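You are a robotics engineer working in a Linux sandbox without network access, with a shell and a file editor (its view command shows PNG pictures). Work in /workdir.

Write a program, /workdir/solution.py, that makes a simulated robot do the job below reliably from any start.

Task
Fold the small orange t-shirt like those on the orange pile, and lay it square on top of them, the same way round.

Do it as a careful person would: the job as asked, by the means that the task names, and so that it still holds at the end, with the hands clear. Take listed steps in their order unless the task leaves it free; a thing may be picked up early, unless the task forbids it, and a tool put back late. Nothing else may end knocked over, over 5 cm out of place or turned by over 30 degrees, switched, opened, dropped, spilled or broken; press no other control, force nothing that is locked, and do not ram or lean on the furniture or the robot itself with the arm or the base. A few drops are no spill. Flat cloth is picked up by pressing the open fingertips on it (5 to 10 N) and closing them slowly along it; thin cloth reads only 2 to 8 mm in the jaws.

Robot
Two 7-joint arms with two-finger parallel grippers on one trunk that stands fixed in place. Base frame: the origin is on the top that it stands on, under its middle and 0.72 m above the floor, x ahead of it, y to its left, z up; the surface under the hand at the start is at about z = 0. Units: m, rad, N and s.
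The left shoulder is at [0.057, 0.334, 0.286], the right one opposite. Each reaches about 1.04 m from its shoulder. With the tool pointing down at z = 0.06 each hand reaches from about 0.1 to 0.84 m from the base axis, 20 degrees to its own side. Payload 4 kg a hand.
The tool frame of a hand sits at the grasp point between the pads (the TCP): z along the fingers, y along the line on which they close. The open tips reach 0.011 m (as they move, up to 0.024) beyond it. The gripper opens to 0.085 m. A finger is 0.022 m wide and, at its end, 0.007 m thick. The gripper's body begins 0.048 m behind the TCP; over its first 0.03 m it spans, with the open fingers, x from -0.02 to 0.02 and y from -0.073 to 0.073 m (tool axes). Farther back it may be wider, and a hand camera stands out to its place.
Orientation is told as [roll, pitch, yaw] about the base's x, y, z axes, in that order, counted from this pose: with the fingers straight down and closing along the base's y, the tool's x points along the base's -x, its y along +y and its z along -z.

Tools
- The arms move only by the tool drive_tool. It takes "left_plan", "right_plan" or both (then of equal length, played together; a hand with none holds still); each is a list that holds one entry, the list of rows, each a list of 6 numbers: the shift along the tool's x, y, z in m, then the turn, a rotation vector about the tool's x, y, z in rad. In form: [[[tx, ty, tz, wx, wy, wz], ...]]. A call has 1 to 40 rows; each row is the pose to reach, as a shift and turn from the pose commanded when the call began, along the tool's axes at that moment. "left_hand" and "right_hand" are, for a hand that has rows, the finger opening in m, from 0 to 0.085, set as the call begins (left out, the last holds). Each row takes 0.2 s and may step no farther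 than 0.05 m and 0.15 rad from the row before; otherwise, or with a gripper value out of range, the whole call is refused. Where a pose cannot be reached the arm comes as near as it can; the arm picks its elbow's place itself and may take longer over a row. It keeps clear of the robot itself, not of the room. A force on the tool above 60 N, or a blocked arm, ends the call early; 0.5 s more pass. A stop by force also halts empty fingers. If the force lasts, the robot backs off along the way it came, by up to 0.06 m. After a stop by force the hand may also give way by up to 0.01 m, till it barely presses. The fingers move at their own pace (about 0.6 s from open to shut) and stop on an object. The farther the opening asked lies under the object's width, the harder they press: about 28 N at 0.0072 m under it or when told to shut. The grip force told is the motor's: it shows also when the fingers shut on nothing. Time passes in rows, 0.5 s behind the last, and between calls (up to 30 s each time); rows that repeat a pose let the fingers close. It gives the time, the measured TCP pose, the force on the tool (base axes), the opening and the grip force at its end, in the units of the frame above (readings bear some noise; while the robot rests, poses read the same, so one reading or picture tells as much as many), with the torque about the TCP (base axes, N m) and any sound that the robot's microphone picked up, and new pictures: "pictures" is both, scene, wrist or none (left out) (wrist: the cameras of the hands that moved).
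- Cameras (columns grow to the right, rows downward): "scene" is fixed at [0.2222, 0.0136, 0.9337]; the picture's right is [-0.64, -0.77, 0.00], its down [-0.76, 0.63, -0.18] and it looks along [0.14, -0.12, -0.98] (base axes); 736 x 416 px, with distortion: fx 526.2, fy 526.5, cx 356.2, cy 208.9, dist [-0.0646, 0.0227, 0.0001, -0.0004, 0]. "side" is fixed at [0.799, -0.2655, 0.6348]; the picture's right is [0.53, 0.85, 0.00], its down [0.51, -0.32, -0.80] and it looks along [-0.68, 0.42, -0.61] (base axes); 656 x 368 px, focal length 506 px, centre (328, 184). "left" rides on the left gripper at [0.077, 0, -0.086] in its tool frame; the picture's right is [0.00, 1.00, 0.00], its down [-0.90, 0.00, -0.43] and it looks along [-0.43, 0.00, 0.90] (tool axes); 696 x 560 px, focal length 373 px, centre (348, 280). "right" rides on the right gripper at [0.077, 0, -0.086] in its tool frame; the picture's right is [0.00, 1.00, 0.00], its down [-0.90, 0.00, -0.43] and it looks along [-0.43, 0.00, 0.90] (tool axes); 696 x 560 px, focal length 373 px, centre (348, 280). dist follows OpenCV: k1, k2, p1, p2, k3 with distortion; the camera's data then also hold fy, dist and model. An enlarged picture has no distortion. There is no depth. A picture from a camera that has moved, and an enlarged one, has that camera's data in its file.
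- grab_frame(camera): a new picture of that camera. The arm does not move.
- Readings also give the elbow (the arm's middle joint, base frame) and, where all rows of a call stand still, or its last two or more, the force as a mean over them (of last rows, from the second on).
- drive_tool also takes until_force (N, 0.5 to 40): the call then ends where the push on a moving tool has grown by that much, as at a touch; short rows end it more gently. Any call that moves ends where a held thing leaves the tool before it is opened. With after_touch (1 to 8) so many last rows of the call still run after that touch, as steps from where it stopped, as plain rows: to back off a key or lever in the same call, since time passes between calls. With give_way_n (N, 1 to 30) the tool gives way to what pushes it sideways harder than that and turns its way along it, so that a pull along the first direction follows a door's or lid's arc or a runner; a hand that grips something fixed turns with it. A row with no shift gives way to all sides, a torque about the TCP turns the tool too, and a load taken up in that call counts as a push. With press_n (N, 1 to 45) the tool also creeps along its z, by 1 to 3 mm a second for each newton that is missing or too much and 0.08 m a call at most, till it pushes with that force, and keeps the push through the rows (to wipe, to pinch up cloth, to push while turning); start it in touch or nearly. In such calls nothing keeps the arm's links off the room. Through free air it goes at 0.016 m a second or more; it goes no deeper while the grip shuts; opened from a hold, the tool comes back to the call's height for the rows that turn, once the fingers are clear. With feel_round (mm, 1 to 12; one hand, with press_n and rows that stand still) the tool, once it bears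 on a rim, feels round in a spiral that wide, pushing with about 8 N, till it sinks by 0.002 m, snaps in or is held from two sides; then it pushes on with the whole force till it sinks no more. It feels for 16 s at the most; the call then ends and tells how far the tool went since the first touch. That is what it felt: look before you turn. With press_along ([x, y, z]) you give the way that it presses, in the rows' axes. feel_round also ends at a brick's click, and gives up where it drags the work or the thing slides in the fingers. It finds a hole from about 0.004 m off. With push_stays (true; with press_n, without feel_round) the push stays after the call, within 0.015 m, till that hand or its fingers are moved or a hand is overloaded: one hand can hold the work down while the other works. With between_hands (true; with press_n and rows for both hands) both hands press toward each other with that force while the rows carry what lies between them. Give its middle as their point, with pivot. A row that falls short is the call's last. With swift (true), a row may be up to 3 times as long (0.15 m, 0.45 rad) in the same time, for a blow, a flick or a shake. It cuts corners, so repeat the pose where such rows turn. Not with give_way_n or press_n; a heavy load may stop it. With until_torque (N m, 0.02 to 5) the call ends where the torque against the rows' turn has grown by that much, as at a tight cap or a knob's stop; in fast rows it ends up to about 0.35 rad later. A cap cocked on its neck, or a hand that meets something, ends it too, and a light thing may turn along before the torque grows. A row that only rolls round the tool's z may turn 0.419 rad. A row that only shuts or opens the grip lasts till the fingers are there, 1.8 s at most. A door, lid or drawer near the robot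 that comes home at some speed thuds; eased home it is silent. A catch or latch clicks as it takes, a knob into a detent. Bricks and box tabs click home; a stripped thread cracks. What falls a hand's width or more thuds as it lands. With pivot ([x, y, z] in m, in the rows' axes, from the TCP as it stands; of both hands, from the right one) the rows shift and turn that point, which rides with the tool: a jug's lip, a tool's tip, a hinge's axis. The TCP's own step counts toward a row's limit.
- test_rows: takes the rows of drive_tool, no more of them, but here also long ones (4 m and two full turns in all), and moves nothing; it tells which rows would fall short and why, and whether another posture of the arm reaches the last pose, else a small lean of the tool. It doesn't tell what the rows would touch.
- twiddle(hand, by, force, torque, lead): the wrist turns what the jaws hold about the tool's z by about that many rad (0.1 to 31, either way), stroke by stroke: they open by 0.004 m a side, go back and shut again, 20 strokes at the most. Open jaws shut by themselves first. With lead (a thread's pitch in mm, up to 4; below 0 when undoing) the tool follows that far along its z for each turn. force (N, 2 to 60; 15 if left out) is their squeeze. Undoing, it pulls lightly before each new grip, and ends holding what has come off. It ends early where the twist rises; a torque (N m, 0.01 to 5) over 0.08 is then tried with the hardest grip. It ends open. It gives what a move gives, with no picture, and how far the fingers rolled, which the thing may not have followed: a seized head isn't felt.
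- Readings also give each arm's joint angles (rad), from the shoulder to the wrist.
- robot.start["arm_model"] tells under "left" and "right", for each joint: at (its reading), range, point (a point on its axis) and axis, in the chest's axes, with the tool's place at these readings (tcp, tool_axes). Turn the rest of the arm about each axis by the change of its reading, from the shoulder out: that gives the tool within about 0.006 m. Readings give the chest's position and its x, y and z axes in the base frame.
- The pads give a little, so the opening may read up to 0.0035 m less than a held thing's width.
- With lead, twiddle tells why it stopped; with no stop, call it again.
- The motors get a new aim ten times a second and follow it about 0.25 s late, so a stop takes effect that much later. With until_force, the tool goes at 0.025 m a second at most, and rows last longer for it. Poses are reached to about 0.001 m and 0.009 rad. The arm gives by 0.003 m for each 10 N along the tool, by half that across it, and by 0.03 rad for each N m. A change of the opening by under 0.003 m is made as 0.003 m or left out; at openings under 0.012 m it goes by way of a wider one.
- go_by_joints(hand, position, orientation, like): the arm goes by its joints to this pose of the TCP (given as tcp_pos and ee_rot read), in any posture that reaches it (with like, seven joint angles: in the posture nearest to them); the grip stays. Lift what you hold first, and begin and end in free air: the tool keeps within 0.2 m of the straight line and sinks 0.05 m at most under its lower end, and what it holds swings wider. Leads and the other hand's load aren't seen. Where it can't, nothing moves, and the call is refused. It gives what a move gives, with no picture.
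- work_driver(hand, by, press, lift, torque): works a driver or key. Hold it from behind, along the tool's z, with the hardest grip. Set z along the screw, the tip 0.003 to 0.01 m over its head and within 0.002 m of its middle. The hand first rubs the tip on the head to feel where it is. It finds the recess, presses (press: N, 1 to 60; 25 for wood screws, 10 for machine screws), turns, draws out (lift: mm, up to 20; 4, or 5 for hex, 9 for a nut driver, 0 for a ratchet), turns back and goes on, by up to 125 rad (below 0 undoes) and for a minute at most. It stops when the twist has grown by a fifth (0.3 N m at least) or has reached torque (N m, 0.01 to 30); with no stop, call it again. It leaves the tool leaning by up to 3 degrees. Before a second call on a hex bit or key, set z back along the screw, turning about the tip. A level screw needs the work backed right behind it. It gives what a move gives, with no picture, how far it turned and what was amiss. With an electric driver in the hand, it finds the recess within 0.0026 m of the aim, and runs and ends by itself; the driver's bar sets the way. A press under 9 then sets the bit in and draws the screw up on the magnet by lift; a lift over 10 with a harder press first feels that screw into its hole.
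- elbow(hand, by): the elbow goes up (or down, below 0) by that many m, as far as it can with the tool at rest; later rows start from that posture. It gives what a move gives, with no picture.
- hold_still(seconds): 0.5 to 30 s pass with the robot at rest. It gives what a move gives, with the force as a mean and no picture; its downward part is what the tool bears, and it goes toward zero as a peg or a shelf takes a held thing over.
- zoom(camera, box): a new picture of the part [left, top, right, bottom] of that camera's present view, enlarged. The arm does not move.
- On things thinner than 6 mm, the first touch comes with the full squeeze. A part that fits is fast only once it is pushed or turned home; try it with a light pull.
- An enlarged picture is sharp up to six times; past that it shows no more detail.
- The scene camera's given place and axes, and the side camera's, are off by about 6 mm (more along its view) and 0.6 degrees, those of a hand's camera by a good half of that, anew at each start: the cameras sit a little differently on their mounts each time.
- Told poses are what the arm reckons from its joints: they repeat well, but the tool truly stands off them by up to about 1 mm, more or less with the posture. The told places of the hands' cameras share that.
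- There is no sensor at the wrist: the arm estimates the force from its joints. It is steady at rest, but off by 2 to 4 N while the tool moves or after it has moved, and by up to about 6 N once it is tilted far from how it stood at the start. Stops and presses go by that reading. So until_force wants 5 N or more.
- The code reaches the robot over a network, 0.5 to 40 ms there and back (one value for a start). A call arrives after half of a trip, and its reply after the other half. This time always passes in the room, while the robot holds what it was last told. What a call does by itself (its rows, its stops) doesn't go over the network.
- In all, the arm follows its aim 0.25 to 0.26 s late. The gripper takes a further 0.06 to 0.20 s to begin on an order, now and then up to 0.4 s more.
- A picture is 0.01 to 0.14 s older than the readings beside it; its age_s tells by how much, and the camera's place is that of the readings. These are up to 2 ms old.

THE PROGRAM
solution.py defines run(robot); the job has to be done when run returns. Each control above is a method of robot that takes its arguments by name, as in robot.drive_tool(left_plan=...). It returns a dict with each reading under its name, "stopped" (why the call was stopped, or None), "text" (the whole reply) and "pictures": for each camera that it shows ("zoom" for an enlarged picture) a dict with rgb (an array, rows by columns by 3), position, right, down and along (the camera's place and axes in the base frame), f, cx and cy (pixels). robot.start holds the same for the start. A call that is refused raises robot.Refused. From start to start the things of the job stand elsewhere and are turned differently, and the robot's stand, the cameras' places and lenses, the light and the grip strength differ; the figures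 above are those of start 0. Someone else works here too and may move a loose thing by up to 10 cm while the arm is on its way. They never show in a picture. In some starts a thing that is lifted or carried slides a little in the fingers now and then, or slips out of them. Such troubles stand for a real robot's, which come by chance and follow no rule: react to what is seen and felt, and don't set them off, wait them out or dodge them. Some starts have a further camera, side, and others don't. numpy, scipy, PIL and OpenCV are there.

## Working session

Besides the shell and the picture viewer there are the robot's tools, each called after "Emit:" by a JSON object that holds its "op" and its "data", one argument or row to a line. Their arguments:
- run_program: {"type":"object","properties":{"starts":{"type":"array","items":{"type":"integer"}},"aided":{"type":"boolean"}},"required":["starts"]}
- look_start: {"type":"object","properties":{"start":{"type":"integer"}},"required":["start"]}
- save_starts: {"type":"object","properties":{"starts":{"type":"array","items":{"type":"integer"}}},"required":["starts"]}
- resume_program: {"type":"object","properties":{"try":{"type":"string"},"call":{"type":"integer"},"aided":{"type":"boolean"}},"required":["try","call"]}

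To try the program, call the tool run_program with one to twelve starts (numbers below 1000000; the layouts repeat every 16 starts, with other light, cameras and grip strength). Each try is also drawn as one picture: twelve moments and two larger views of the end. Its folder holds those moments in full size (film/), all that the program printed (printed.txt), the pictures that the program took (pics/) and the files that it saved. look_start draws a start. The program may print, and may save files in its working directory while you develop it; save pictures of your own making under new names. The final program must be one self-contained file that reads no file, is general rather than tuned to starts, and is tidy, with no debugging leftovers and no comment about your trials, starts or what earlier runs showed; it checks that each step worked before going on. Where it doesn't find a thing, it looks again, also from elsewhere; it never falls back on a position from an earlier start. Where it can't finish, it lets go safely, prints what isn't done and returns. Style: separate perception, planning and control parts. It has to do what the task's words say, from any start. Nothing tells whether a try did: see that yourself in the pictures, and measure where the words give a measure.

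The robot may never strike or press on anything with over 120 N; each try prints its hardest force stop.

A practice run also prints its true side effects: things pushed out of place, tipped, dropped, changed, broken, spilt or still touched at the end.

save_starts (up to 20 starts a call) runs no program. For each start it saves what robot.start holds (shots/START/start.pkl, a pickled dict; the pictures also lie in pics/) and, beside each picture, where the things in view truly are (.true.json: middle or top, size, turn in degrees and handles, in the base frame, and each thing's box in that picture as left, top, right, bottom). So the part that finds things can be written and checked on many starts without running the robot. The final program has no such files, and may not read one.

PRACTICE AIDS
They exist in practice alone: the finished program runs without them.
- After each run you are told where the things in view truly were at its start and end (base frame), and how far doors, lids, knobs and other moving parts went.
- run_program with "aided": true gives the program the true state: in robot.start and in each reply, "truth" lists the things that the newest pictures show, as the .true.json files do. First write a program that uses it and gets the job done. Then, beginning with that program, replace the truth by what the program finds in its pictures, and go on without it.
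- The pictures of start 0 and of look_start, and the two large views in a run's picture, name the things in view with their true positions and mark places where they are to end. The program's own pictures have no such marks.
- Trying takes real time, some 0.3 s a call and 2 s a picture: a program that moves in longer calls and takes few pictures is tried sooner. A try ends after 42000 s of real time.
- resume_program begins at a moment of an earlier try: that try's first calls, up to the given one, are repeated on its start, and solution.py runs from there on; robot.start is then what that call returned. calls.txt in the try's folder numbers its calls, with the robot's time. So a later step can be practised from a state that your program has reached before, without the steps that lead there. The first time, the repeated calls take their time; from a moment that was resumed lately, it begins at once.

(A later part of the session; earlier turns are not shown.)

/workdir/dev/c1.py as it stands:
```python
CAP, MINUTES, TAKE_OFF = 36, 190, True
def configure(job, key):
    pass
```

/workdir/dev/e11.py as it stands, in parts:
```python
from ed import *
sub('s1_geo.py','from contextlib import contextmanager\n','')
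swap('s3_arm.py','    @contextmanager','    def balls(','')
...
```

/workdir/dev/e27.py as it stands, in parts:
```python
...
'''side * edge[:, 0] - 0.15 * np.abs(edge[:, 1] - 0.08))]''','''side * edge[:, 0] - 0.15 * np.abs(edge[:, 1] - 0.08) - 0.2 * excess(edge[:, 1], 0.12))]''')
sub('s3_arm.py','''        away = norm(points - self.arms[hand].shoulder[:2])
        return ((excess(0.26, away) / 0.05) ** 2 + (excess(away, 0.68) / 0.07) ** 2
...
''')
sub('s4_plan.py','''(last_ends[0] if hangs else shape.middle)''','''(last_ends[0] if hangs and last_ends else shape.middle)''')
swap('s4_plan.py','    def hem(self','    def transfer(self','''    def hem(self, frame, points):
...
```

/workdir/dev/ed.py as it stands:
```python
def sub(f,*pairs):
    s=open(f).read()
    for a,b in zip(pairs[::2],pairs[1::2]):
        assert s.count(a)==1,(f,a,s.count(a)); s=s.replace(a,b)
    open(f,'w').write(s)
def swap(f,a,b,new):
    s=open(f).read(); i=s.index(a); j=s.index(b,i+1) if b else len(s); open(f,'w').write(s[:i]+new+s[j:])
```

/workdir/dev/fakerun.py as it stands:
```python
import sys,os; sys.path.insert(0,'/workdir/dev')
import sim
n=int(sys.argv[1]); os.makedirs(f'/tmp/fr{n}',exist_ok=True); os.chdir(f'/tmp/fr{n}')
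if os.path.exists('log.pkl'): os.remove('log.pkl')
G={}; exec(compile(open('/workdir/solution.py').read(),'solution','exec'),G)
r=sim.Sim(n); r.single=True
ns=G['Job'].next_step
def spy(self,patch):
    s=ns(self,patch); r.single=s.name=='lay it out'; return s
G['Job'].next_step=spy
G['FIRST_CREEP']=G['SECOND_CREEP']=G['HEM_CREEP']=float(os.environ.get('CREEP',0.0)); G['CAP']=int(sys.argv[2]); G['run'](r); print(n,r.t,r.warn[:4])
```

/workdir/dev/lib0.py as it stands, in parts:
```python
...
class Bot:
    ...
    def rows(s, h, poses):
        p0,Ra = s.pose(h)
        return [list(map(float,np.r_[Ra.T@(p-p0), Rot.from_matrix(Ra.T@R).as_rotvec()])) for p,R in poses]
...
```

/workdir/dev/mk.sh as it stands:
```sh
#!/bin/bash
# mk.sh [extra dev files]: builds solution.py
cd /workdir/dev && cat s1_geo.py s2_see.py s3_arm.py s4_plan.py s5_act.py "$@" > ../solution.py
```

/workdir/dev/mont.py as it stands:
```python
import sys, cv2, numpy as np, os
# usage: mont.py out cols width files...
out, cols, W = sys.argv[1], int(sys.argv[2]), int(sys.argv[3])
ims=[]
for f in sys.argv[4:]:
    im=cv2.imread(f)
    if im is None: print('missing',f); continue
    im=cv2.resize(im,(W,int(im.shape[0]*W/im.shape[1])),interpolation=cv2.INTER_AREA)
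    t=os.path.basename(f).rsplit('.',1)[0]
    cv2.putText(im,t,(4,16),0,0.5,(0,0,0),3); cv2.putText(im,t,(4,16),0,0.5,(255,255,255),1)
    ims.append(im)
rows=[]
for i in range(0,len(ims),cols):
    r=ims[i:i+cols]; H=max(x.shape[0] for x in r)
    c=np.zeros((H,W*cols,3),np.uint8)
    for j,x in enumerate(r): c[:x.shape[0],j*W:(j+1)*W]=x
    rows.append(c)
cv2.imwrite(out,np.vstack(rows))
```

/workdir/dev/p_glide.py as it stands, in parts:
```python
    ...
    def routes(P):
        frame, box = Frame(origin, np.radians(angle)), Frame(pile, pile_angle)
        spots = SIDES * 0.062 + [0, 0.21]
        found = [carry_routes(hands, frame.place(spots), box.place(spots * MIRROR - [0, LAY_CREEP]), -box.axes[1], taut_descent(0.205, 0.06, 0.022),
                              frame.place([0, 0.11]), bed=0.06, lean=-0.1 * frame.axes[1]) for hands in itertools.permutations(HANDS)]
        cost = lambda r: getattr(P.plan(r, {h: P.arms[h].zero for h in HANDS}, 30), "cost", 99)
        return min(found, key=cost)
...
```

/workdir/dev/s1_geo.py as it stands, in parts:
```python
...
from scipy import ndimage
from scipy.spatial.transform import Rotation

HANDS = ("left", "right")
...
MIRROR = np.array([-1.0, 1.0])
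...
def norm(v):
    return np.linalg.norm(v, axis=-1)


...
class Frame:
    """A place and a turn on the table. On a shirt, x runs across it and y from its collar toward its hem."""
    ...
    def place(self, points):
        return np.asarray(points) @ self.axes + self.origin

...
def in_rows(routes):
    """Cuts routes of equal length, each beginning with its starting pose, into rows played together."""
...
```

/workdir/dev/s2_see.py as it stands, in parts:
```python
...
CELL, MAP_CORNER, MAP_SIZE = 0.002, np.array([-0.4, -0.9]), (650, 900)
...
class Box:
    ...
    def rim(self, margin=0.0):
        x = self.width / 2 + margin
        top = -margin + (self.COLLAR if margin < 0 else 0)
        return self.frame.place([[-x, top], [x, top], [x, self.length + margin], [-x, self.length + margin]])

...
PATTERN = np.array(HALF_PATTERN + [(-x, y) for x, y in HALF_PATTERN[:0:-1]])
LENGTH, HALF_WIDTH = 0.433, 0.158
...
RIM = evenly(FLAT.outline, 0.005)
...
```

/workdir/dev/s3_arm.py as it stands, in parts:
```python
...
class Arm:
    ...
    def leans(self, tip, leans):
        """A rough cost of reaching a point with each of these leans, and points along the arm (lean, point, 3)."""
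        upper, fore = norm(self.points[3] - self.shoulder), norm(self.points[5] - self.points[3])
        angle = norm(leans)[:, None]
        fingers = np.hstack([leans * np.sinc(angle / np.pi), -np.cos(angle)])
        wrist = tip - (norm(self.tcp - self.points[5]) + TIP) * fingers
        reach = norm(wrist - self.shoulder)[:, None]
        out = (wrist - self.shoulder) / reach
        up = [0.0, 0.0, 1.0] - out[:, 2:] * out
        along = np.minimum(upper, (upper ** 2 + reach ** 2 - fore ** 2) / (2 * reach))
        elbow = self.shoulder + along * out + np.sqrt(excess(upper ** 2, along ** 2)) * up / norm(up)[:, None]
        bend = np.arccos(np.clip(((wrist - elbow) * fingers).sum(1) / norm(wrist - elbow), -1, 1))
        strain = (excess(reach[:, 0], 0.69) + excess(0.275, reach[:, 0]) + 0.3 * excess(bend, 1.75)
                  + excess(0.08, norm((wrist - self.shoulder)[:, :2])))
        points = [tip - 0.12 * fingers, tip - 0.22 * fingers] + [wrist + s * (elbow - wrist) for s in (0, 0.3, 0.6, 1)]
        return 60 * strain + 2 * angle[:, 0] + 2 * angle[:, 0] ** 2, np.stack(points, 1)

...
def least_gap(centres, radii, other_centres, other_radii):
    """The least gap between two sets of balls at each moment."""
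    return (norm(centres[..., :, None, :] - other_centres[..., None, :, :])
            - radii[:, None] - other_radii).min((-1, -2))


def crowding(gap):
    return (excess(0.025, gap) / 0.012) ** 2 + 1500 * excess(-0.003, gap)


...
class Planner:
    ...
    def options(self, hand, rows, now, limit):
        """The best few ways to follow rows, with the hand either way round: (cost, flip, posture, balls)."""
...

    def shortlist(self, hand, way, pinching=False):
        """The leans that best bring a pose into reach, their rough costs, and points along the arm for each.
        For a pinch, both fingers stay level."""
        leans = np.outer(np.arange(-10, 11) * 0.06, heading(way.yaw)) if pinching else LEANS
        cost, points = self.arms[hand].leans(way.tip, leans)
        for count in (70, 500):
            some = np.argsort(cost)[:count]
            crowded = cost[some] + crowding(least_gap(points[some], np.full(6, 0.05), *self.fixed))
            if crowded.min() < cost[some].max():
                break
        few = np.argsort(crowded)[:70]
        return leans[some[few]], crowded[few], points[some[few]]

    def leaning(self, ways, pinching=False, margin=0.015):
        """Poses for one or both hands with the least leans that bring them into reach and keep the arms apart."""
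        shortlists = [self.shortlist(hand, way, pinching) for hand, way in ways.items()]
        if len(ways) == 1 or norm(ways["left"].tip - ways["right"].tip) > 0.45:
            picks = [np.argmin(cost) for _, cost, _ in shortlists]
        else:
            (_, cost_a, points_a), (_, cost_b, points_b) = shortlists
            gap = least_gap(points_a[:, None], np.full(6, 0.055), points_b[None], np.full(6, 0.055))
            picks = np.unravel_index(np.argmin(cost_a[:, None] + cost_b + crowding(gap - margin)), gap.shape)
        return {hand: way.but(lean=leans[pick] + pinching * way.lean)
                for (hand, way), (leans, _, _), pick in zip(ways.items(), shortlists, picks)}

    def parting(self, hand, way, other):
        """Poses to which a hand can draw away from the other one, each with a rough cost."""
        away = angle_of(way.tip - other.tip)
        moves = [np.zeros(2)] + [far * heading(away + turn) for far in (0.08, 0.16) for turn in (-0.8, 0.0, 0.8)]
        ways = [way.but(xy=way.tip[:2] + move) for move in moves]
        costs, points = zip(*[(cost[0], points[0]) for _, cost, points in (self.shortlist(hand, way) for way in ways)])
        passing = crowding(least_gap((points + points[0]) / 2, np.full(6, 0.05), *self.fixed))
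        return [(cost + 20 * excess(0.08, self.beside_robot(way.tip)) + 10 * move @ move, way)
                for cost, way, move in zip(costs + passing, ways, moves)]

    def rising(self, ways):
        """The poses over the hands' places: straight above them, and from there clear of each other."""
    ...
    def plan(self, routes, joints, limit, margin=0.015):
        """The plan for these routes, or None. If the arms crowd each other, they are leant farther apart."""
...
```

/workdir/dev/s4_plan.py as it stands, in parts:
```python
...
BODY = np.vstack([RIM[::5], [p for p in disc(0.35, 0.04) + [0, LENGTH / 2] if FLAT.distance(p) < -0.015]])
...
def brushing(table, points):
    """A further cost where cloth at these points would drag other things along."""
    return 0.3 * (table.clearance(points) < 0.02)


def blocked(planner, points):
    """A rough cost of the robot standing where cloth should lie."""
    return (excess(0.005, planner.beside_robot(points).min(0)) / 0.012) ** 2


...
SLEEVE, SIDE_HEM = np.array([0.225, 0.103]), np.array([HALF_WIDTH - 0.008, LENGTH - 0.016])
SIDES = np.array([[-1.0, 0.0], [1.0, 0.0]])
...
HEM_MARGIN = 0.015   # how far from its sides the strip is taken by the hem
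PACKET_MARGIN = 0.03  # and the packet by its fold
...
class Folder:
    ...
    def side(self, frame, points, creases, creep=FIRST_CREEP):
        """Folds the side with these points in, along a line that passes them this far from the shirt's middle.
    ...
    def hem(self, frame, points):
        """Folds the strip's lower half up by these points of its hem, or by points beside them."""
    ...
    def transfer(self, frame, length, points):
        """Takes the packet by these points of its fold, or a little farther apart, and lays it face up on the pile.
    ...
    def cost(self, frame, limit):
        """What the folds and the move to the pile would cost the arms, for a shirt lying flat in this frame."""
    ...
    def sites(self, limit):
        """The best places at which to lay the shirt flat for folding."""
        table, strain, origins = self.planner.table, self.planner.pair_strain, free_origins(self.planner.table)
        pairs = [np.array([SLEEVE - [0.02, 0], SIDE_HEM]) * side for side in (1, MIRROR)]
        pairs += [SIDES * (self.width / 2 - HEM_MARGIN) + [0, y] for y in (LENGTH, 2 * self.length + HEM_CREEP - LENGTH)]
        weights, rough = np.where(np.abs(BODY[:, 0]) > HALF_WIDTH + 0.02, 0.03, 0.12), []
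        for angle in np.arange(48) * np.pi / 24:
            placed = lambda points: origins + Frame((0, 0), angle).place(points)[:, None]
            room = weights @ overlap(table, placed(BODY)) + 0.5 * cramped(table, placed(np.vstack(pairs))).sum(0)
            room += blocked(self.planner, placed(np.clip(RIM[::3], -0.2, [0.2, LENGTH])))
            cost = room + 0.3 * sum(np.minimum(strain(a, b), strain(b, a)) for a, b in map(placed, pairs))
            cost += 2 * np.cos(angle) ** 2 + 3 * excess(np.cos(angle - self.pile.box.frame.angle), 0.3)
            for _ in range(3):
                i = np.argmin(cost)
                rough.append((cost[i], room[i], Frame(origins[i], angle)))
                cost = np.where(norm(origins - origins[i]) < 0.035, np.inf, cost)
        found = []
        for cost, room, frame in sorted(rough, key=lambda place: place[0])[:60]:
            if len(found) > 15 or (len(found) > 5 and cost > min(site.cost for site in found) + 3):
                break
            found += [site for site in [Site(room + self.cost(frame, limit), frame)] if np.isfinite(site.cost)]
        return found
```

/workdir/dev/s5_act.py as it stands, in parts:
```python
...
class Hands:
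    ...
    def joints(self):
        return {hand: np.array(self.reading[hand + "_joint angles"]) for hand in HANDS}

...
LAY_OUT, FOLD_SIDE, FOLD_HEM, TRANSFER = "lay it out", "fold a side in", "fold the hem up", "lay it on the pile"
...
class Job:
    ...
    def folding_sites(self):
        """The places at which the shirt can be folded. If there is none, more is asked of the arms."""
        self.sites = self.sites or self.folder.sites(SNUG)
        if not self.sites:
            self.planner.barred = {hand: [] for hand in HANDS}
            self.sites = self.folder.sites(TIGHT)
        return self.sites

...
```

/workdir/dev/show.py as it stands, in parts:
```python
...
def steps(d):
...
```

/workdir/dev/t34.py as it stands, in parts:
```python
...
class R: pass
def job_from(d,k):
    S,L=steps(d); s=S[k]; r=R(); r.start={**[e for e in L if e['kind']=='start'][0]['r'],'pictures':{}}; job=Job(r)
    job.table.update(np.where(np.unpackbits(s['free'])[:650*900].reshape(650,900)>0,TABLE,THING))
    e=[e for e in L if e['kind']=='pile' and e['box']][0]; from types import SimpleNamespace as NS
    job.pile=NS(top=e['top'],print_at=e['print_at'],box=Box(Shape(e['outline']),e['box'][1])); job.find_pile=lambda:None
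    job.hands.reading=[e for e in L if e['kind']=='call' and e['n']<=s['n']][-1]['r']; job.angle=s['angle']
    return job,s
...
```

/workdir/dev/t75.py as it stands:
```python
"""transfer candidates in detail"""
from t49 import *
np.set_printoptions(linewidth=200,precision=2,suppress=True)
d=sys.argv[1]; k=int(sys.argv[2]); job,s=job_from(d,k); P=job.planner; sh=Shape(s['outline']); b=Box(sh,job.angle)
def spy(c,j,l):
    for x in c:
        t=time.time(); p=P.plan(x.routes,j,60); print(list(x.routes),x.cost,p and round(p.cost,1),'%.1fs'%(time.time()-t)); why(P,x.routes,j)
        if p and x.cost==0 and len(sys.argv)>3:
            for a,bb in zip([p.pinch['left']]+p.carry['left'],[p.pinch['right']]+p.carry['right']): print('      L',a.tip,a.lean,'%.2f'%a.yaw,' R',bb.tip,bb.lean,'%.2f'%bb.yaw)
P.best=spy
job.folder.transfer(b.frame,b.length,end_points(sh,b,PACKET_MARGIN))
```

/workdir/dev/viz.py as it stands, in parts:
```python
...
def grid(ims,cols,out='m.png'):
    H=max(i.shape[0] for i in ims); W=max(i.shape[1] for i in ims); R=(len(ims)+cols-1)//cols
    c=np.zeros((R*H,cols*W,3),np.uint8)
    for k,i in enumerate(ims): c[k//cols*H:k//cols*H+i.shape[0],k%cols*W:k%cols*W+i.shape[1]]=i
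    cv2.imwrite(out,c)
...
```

Emit:
{"op": "run_program", "data": {
  "starts": [5],
  "aided": true
}}

```text
start 5: the program ran to its end; ended at 145 s after 32 calls; force stops 0; side effects: none; picture: runs/020_start5/film.png
truly, at the start (base frame, m): small orange t-shirt middle [0.078, -0.176, 0.026], its own corners (two of the hem, then the upper outer ends) [[0.096, -0.173, 0.001], [0.039, -0.139, 0.001], [0.002, -0.118, 0.005], [0.171, -0.209, 0.001]], the middle of its top edge [0.022, -0.075, 0.001], 24% lying open; clothes brush middle [0.449, -0.4, 0.015], turned -39.0 degrees; folded orange t-shirt middle [0.221, -0.466, 0.031], turned -47.0 degrees; folded orange t-shirt middle [0.227, -0.458, 0.01], turned -50.0 degrees
truly, at the end (base frame, m): small orange t-shirt middle [0.078, -0.176, 0.026], its own corners (two of the hem, then the upper outer ends) [[0.096, -0.173, 0.001], [0.039, -0.139, 0.001], [0.002, -0.118, 0.005], [0.171, -0.209, 0.001]], the middle of its top edge [0.022, -0.075, 0.001], 24% lying open; folded orange t-shirt middle [0.221, -0.466, 0.031], turned -47.0 degrees; folded orange t-shirt middle [0.227, -0.458, 0.01], turned -50.0 degrees; clothes brush middle [0.449, -0.4, 0.015], turned -39.0 degrees
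CASE 323 right 8.5
 TEST ['every row is in reach'] every row is in reach
 played 35 of 35 in 1 
CASE 323 left 2.0
 TEST ['every row is in reach'] every row is in reach
 played 33 of 33 in 1 
CASE 60 right 7.5
 TEST ['every row is in reach'] every row is in reach
 played 47 of 47 in 2 
CASE 352 left 1.9
 TEST ['every row is in reach'] every row is in reach
 played 32 of 32 in 1 
CASE 330 left 1.7
 TEST ['every row is in reach'] every row is in reach
 played 32 of 32 in 1 
CASE 232 left 5.1
 TEST ['left hand would fall short', 'right hand would fall short'] left hand would fall short: row 10 (row 10: the arm would meet the other arm; short by 0.02 m and 0.0 rad; no clear posture reaches the last pose from here)
right hand would fall short: row 17 (row 17: the arm would meet the other arm; short by 0.049 m and 0.105 rad; another posture of the arm reaches the last pose)
 played 40 of 40 in 2
```

```bash
cd /workdir/dev; export OMP_NUM_THREADS=1 OPENBLAS_NUM_THREADS=1; cat > t83.py <<'EOF'
from t49 import *
np.set_printoptions(linewidth=200,precision=2,suppress=True)
job,s=job_from('../runs/019_start1109',7); P=job.planner; F=job.folder
def why2(routes,joints,margin):
    st=[P.leaning(dict(zip(routes,ways)),k==0,margin) for k,ways in enumerate(zip(*routes.values()))]
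    st=P.rising(st[0])[::-1]+st+P.rising(st[-1]); R={h:[s[h] for s in st] for h in routes}; rows=in_rows({h:r[:1]+r for h,r in R.items()})
    ch=[P.options(h,rows[h],joints[h],30) for h in HANDS]
    if not all(ch): print('   none',[len(c) for c in ch]); return
    c,a,b=min(((a[0]+b[0]+crowding(least_gap(*a[3],*b[3]).min()),a,b) for a,b in itertools.product(*ch)),key=lambda x:x[0]); g=least_gap(*a[3],*b[3]); i=g.argmin()
    G=norm(a[3][0][i][:,None]-b[3][0][i])-a[3][1][:,None]-b[3][1]; ia,ib=np.unravel_index(G.argmin(),G.shape)
    print('   m%.3f total %.1f L %.1f f%d R %.1f f%d gap %.0f @%d/%d L%d R%d'%(margin,c,a[0],a[1],b[0],b[1],g.min()*1000,2*i,len(rows['left']),ia,ib),rows['left'][2*i].tip,rows['left'][2*i].lean,rows['right'][2*i].tip,rows['right'][2*i].lean)
def spy(c,j,l):
    for x in c:
        if list(x.routes)[0]=='left':
            p=P.plan(x.routes,j,60); print(list(x.routes),x.cost,p and round(p.cost,1))
            for m in (.015,.055,.095): why2(x.routes,j,m)
P.best=spy
for a,o in ((352,(.2,-.32)),(330,(.16,-.3))):
    F.transfer(Frame(o,np.radians(a)),F.length,SIDES*(F.width/2-PACKET_MARGIN)+[0,F.length])
EOF
python t83.py
```

```text
['left', 'right'] 0.0 19.6
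   m0.015 total 24.3 L 0.3 f0 R 0.3 f0 gap -12 @16/41 L14 R10 [ 0.19 -0.21  0.26] [ 0.12 -0.09] [ 0.3  -0.25  0.26] [-0.12  0.03]
   m0.055 total 18.3 L 0.2 f0 R 0.1 f0 gap -10 @28/41 L8 R0 [ 0.19 -0.41  0.16] [ 0.06 -0.36] [ 0.27 -0.5   0.16] [-0.18  0.24]
   m0.095 total 29.6 L 11.0 f0 R 0.1 f0 gap -10 @38/42 L8 R0 [ 0.11 -0.49  0.19] [-0.26 -0.63] [ 0.21 -0.6   0.19] [-0.09  0.22]
['left', 'right'] 1.5 5.5
   m0.015 total 17.7 L 0.4 f0 R 0.2 f0 gap -9 @8/39 L14 R10 [ 0.16 -0.13  0.07] [0.06 0.  ] [ 0.29 -0.15  0.07] [-0.06  0.  ]
   m0.055 total 42.0 L 0.4 f0 R 0.1 f0 gap -21 @24/39 L7 R1 [ 0.22 -0.37  0.18] [ 0.18 -0.24] [ 0.31 -0.47  0.18] [-0.12  0.12]
   m0.095 total 3.9 L 1.0 f0 R 0.1 f0 gap 5 @38/43 L9 R0 [ 0.1  -0.48  0.19] [-0.36 -0.54] [ 0.19 -0.58  0.19] [-0.12  0.3 ]
['left', 'right'] 0.0 6.9
   m0.015 total 20.3 L 0.3 f0 R 0.3 f0 gap -10 @12/39 L14 R10 [ 0.18 -0.15  0.21] [ 0.12 -0.06] [ 0.28 -0.21  0.21] [-0.12  0.06]
   m0.055 total 5.6 L 0.2 f0 R 0.1 f0 gap -3 @38/40 L9 R0 [ 0.11 -0.49  0.19] [-0.32 -0.54] [ 0.26 -0.66  0.19] [-0.01  0.08]
   m0.095 total 32.8 L 10.9 f0 R 0.1 f0 gap -11 @38/41 L8 R0 [ 0.11 -0.49  0.19] [-0.27 -0.6 ] [ 0.24 -0.63  0.19] [-0.06  0.15]
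['left', 'right'] 1.5 7.8
   m0.015 total 20.6 L 0.4 f0 R 0.2 f0 gap -11 @8/39 L14 R10 [ 0.19 -0.11  0.07] [0.06 0.  ] [ 0.31 -0.18  0.07] [-0.06  0.  ]
   m0.055 total 26.9 L 0.4 f0 R 0.1 f0 gap -14 @24/39 L7 R1 [ 0.22 -0.37  0.18] [ 0.18 -0.24] [ 0.31 -0.47  0.18] [-0.12  0.12]
   m0.095 total 6.2 L 2.5 f0 R 0.1 f0 gap 2 @26/42 L8 R0 [ 0.22 -0.37  0.18] [ 0.3  -0.42] [ 0.31 -0.47  0.18] [-0.12  0.24]
```

```bash
cd /workdir/dev; export OMP_NUM_THREADS=1 OPENBLAS_NUM_THREADS=1; python - <<'EOF'
from ed import *
sub('s3_arm.py','''        return 60 * strain + 2 * angle[:, 0]''','''        points += [self.shoulder + s * (elbow - self.shoulder) for s in (0.55, 0.28)]
        return 60 * strain + 2 * angle[:, 0]''',
'''            crowded = cost[some] + crowding(least_gap(points[some], np.full(6, 0.05), *self.fixed))''','''            crowded = cost[some] + self.cramping(points[some])''',
'''        passing = crowding(least_gap((points + points[0]) / 2, np.full(6, 0.05), *self.fixed))''','''        passing = self.cramping((points + points[0]) / 2)''',
'''least_gap(points_a[:, None], np.full(6, 0.055), points_b[None], np.full(6, 0.055))''','''least_gap(points_a[:, None], np.full(8, 0.055), points_b[None], np.full(8, 0.055))''',
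'''    def shortlist(self''','''    def cramping(self, points):
        """A rough cost of the nearness to the robot's fixed parts, for points along an arm from its hand on."""
        return crowding(least_gap(points[:, :6], np.full(6, 0.05), *self.fixed))

    def shortlist(self''')
EOF
python t83.py; python t75.py ../runs/019_start1125 15 | grep "^\["
```

```text
['left', 'right'] 0.0 1.4
   m0.015 total 24.0 L 0.1 f0 R 0.3 f0 gap -12 @16/41 L14 R10 [ 0.19 -0.21  0.26] [ 0.12 -0.09] [ 0.3  -0.25  0.26] [-0.12  0.03]
   m0.055 total 0.1 L 0.1 f0 R 0.1 f0 gap 23 @38/42 L9 R0 [ 0.11 -0.49  0.19] [-0.43 -0.56] [ 0.21 -0.6   0.19] [0.09 0.18]
   m0.095 total 0.9 L 0.6 f0 R 0.1 f0 gap 20 @32/45 L14 R12 [ 0.15 -0.45  0.11] [-0.42 -0.48] [ 0.22 -0.54  0.11] [-0.06  0.3 ]
['left', 'right'] 1.5 1.2
   m0.015 total 17.7 L 0.4 f0 R 0.2 f0 gap -9 @8/39 L14 R10 [ 0.16 -0.13  0.07] [0.06 0.  ] [ 0.29 -0.15  0.07] [-0.06  0.  ]
   m0.055 total 0.2 L 0.1 f0 R 0.1 f0 gap 27 @38/40 L9 R0 [ 0.1  -0.48  0.19] [-0.42 -0.54] [ 0.18 -0.7   0.19] [ 0.18 -0.14]
   m0.095 total 0.3 L 0.3 f0 R 0.1 f0 gap 25 @38/42 L9 R0 [ 0.1  -0.48  0.19] [-0.42 -0.54] [ 0.19 -0.62  0.19] [0.18 0.12]
['left', 'right'] 0.0 1.6
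   m0.015 total 20.1 L 0.1 f0 R 0.3 f0 gap -10 @12/39 L14 R10 [ 0.18 -0.15  0.21] [ 0.12 -0.06] [ 0.28 -0.21  0.21] [-0.12  0.06]
   m0.055 total 0.3 L 0.1 f0 R 0.1 f0 gap 20 @30/41 L14 R12 [ 0.15 -0.45  0.11] [-0.42 -0.48] [ 0.22 -0.54  0.11] [-0.06  0.3 ]
   m0.095 total 0.2 L 0.1 f0 R 0.1 f0 gap 24 @36/44 L14 R12 [ 0.11 -0.49  0.11] [-0.48 -0.54] [ 0.18 -0.58  0.11] [-0.12  0.3 ]
['left', 'right'] 1.5 1.2
   m0.015 total 20.6 L 0.4 f0 R 0.2 f0 gap -11 @8/39 L14 R10 [ 0.19 -0.11  0.07] [0.06 0.  ] [ 0.31 -0.18  0.07] [-0.06  0.  ]
   m0.055 total 0.2 L 0.1 f0 R 0.1 f0 gap 27 @28/40 L14 R12 [ 0.16 -0.43  0.14] [-0.36 -0.45] [ 0.25 -0.53  0.14] [0.03 0.21]
   m0.095 total 0.2 L 0.2 f0 R 0.1 f0 gap 27 @38/42 L9 R0 [ 0.1  -0.48  0.19] [-0.42 -0.54] [ 0.19 -0.62  0.19] [0.18 0.12]
['left', 'right'] 0.0 1.3 0.9s
['left', 'right'] 1.5 1.0 0.9s
['right', 'left'] 0.0 6.9 0.5s
['right', 'left'] 1.5 17.4 0.5s
```

```bash
cd /workdir/dev; export OMP_NUM_THREADS=1 OPENBLAS_NUM_THREADS=1; python - <<'EOF'
from ed import *
sub('s1_geo.py','''from scipy.spatial.transform import''','''from scipy.spatial.distance import cdist
from scipy.spatial.transform import''')
sub('s3_arm.py','''            gap = least_gap(points_a[:, None], np.full(8, 0.055), points_b[None], np.full(8, 0.055))
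''','''            apart = cdist(points_a.reshape(-1, 3), points_b.reshape(-1, 3))
            gap = apart.reshape(points_a.shape[:2] + points_b.shape[:2]).min(1).min(2) - 0.11
''')
sub('s4_plan.py','''            room += blocked(self.planner, placed(np.clip(RIM[::3], -0.2, [0.2, LENGTH])))
''','''            room += blocked(self.planner, placed(np.clip(RIM[::3], -0.2, [0.2, LENGTH])))
            room += 20 * weights @ brushing(table, placed(BODY))
''')
EOF
cat > t84.py <<'EOF'
"""t84.py out dirs: best sites at the first side fold of each run"""
from t34 import *
ims=[]
for d in sys.argv[2:]:
    S,L=steps('../runs/'+d); k=next((i for i,s in enumerate(S) if s.get('name')==FOLD_SIDE),len(S)-1)
    job,s=job_from('../runs/'+d,k); t=time.time(); sites=sorted(job.folding_sites(),key=lambda s:s.cost); F=job.folder; out=[]
    for st in sites[:3]:
        f=st.frame; P=[F.side(f,np.array([SLEEVE,SIDE_HEM])*k,F.creases) for k in (1,MIRROR)]+[F.hem(f,SIDES*(F.creases[1]-HEM_MARGIN)+[0,LENGTH+.015]),F.transfer(f,F.length,SIDES*(F.width/2-PACKET_MARGIN)+[0,F.length])]
        out.append('%.0f %s %.1f %s'%(np.degrees(f.angle),f.origin.round(2),st.cost,[p and round(float(p.cost)) for p in P]))
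        im=np.repeat((job.table.to_rim>0)[...,None]*np.uint8(160),3,2); px=lambda p:((np.asarray(p)[...,:2]-MAP_CORNER)/CELL)[...,::-1].astype('i4')
        cv2.fillPoly(im,[px(f.place(PATTERN))],(0,120,255)); cv2.polylines(im,[px(job.pile.box.rim())],True,(0,0,255),2)
        for c in ((0,0),(.057,.334),(.057,-.334)): cv2.circle(im,tuple(px(c).tolist()),27,(255,0,0),2)
        im=cv2.resize(np.ascontiguousarray(im[::-1,::-1][130:530,100:800]),None,fx=.36,fy=.36,interpolation=cv2.INTER_AREA); cv2.putText(im,str(int(d.split('start')[1])%16),(3,14),0,.5,(255,255,255),1); ims.append(im)
    print(int(d.split('start')[1])%16,'%.0fs'%(time.time()-t),len(sites),' | '.join(out),flush=True)
grid(ims,3,sys.argv[1])
EOF
python t84.py /workdir/m.png 019_start1109 019_start1125 019_start1106 019_start1105 > o1.txt & python t84.py /workdir/m2.png 019_start1119 019_start1110 018_start1017 019_start1118 > o2.txt; wait; cat o1.txt o2.txt; python mont.py /workdir/m3.png 2 756 /workdir/m.png /workdir/m2.png
```

```text
5 209s 16 338 [ 0.16 -0.3 ] 10.7 [1, 3, 3, 1] | 330 [ 0.14 -0.3 ] 11.6 [1, 2, 2, 1] | 225 [0.14 0.08] 12.0 [1, 1, 5, 3]
5 194s 10 232 [0.12 0.04] 11.3 [1, 0, 7, 3] | 225 [0.14 0.06] 13.9 [1, 0, 7, 5] | 345 [ 0.16 -0.3 ] 15.0 [1, 10, 1, 1]
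2 99s 16 195 [0.28 0.28] 4.0 [1, 0, 1, 2] | 195 [0.24 0.28] 5.0 [2, 1, 1, 2] | 180 [0.34 0.28] 5.2 [2, 0, 1, 2]
1 45s 16 82 [ 0.6  -0.06] 2.4 [0, 0, 1, 1] | 90 [ 0.6  -0.04] 3.2 [0, 0, 2, 1] | 68 [ 0.6  -0.12] 3.8 [0, 0, 1, 1]
15 201s 14 45 [ 0.4  -0.04] 14.4 [1, 1, 5, 3] | 188 [0.24 0.34] 16.1 [5, 1, 7, 4] | 38 [ 0.36 -0.08] 17.6 [1, 8, 6, 2]
6 132s 16 0 [ 0.34 -0.24] 5.3 [0, 2, 1, 2] | 352 [ 0.32 -0.22] 5.5 [0, 2, 1, 2] | 0 [ 0.3  -0.24] 5.6 [0, 3, 1, 2]
9 63s 16 188 [0.28 0.26] 5.6 [3, 0, 1, 2] | 352 [ 0.28 -0.26] 6.3 [0, 2, 1, 2] | 188 [0.28 0.3 ] 6.3 [3, 1, 1, 2]
14 107s 16 188 [0.32 0.24] 5.0 [2, 0, 1, 2] | 195 [0.28 0.26] 5.0 [2, 0, 1, 2] | 180 [0.34 0.24] 5.4 [2, 0, 1, 2]
```

View /workdir/m3.png

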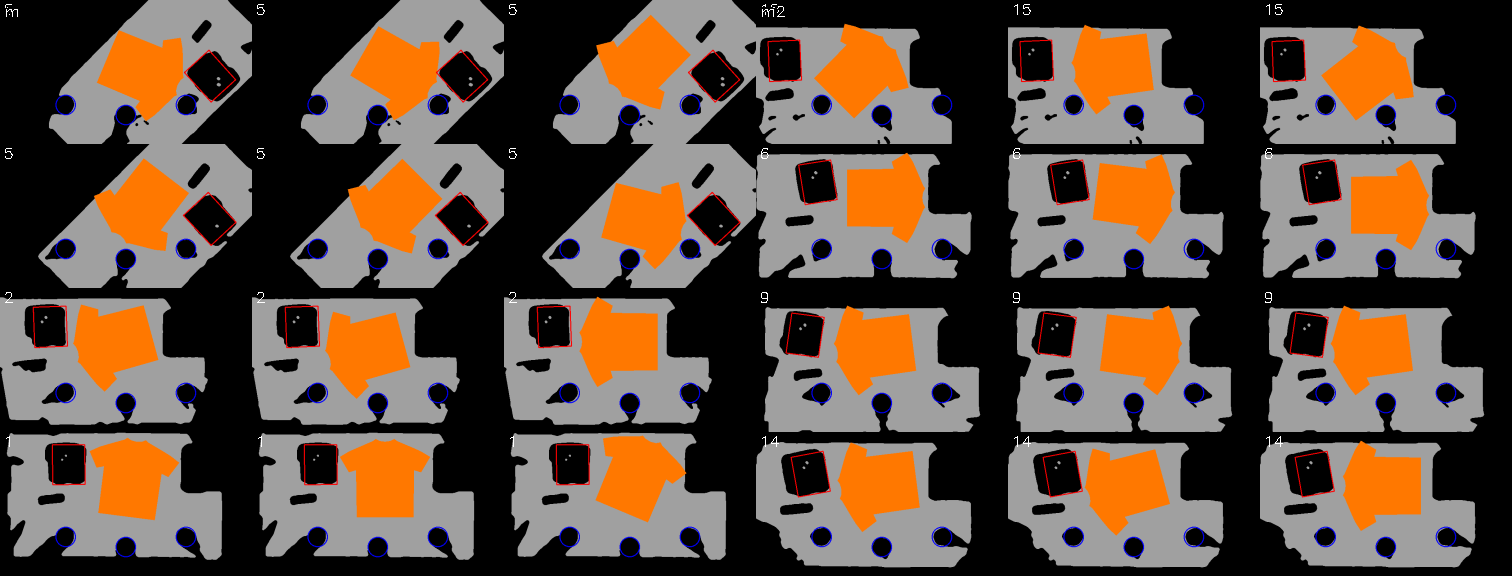

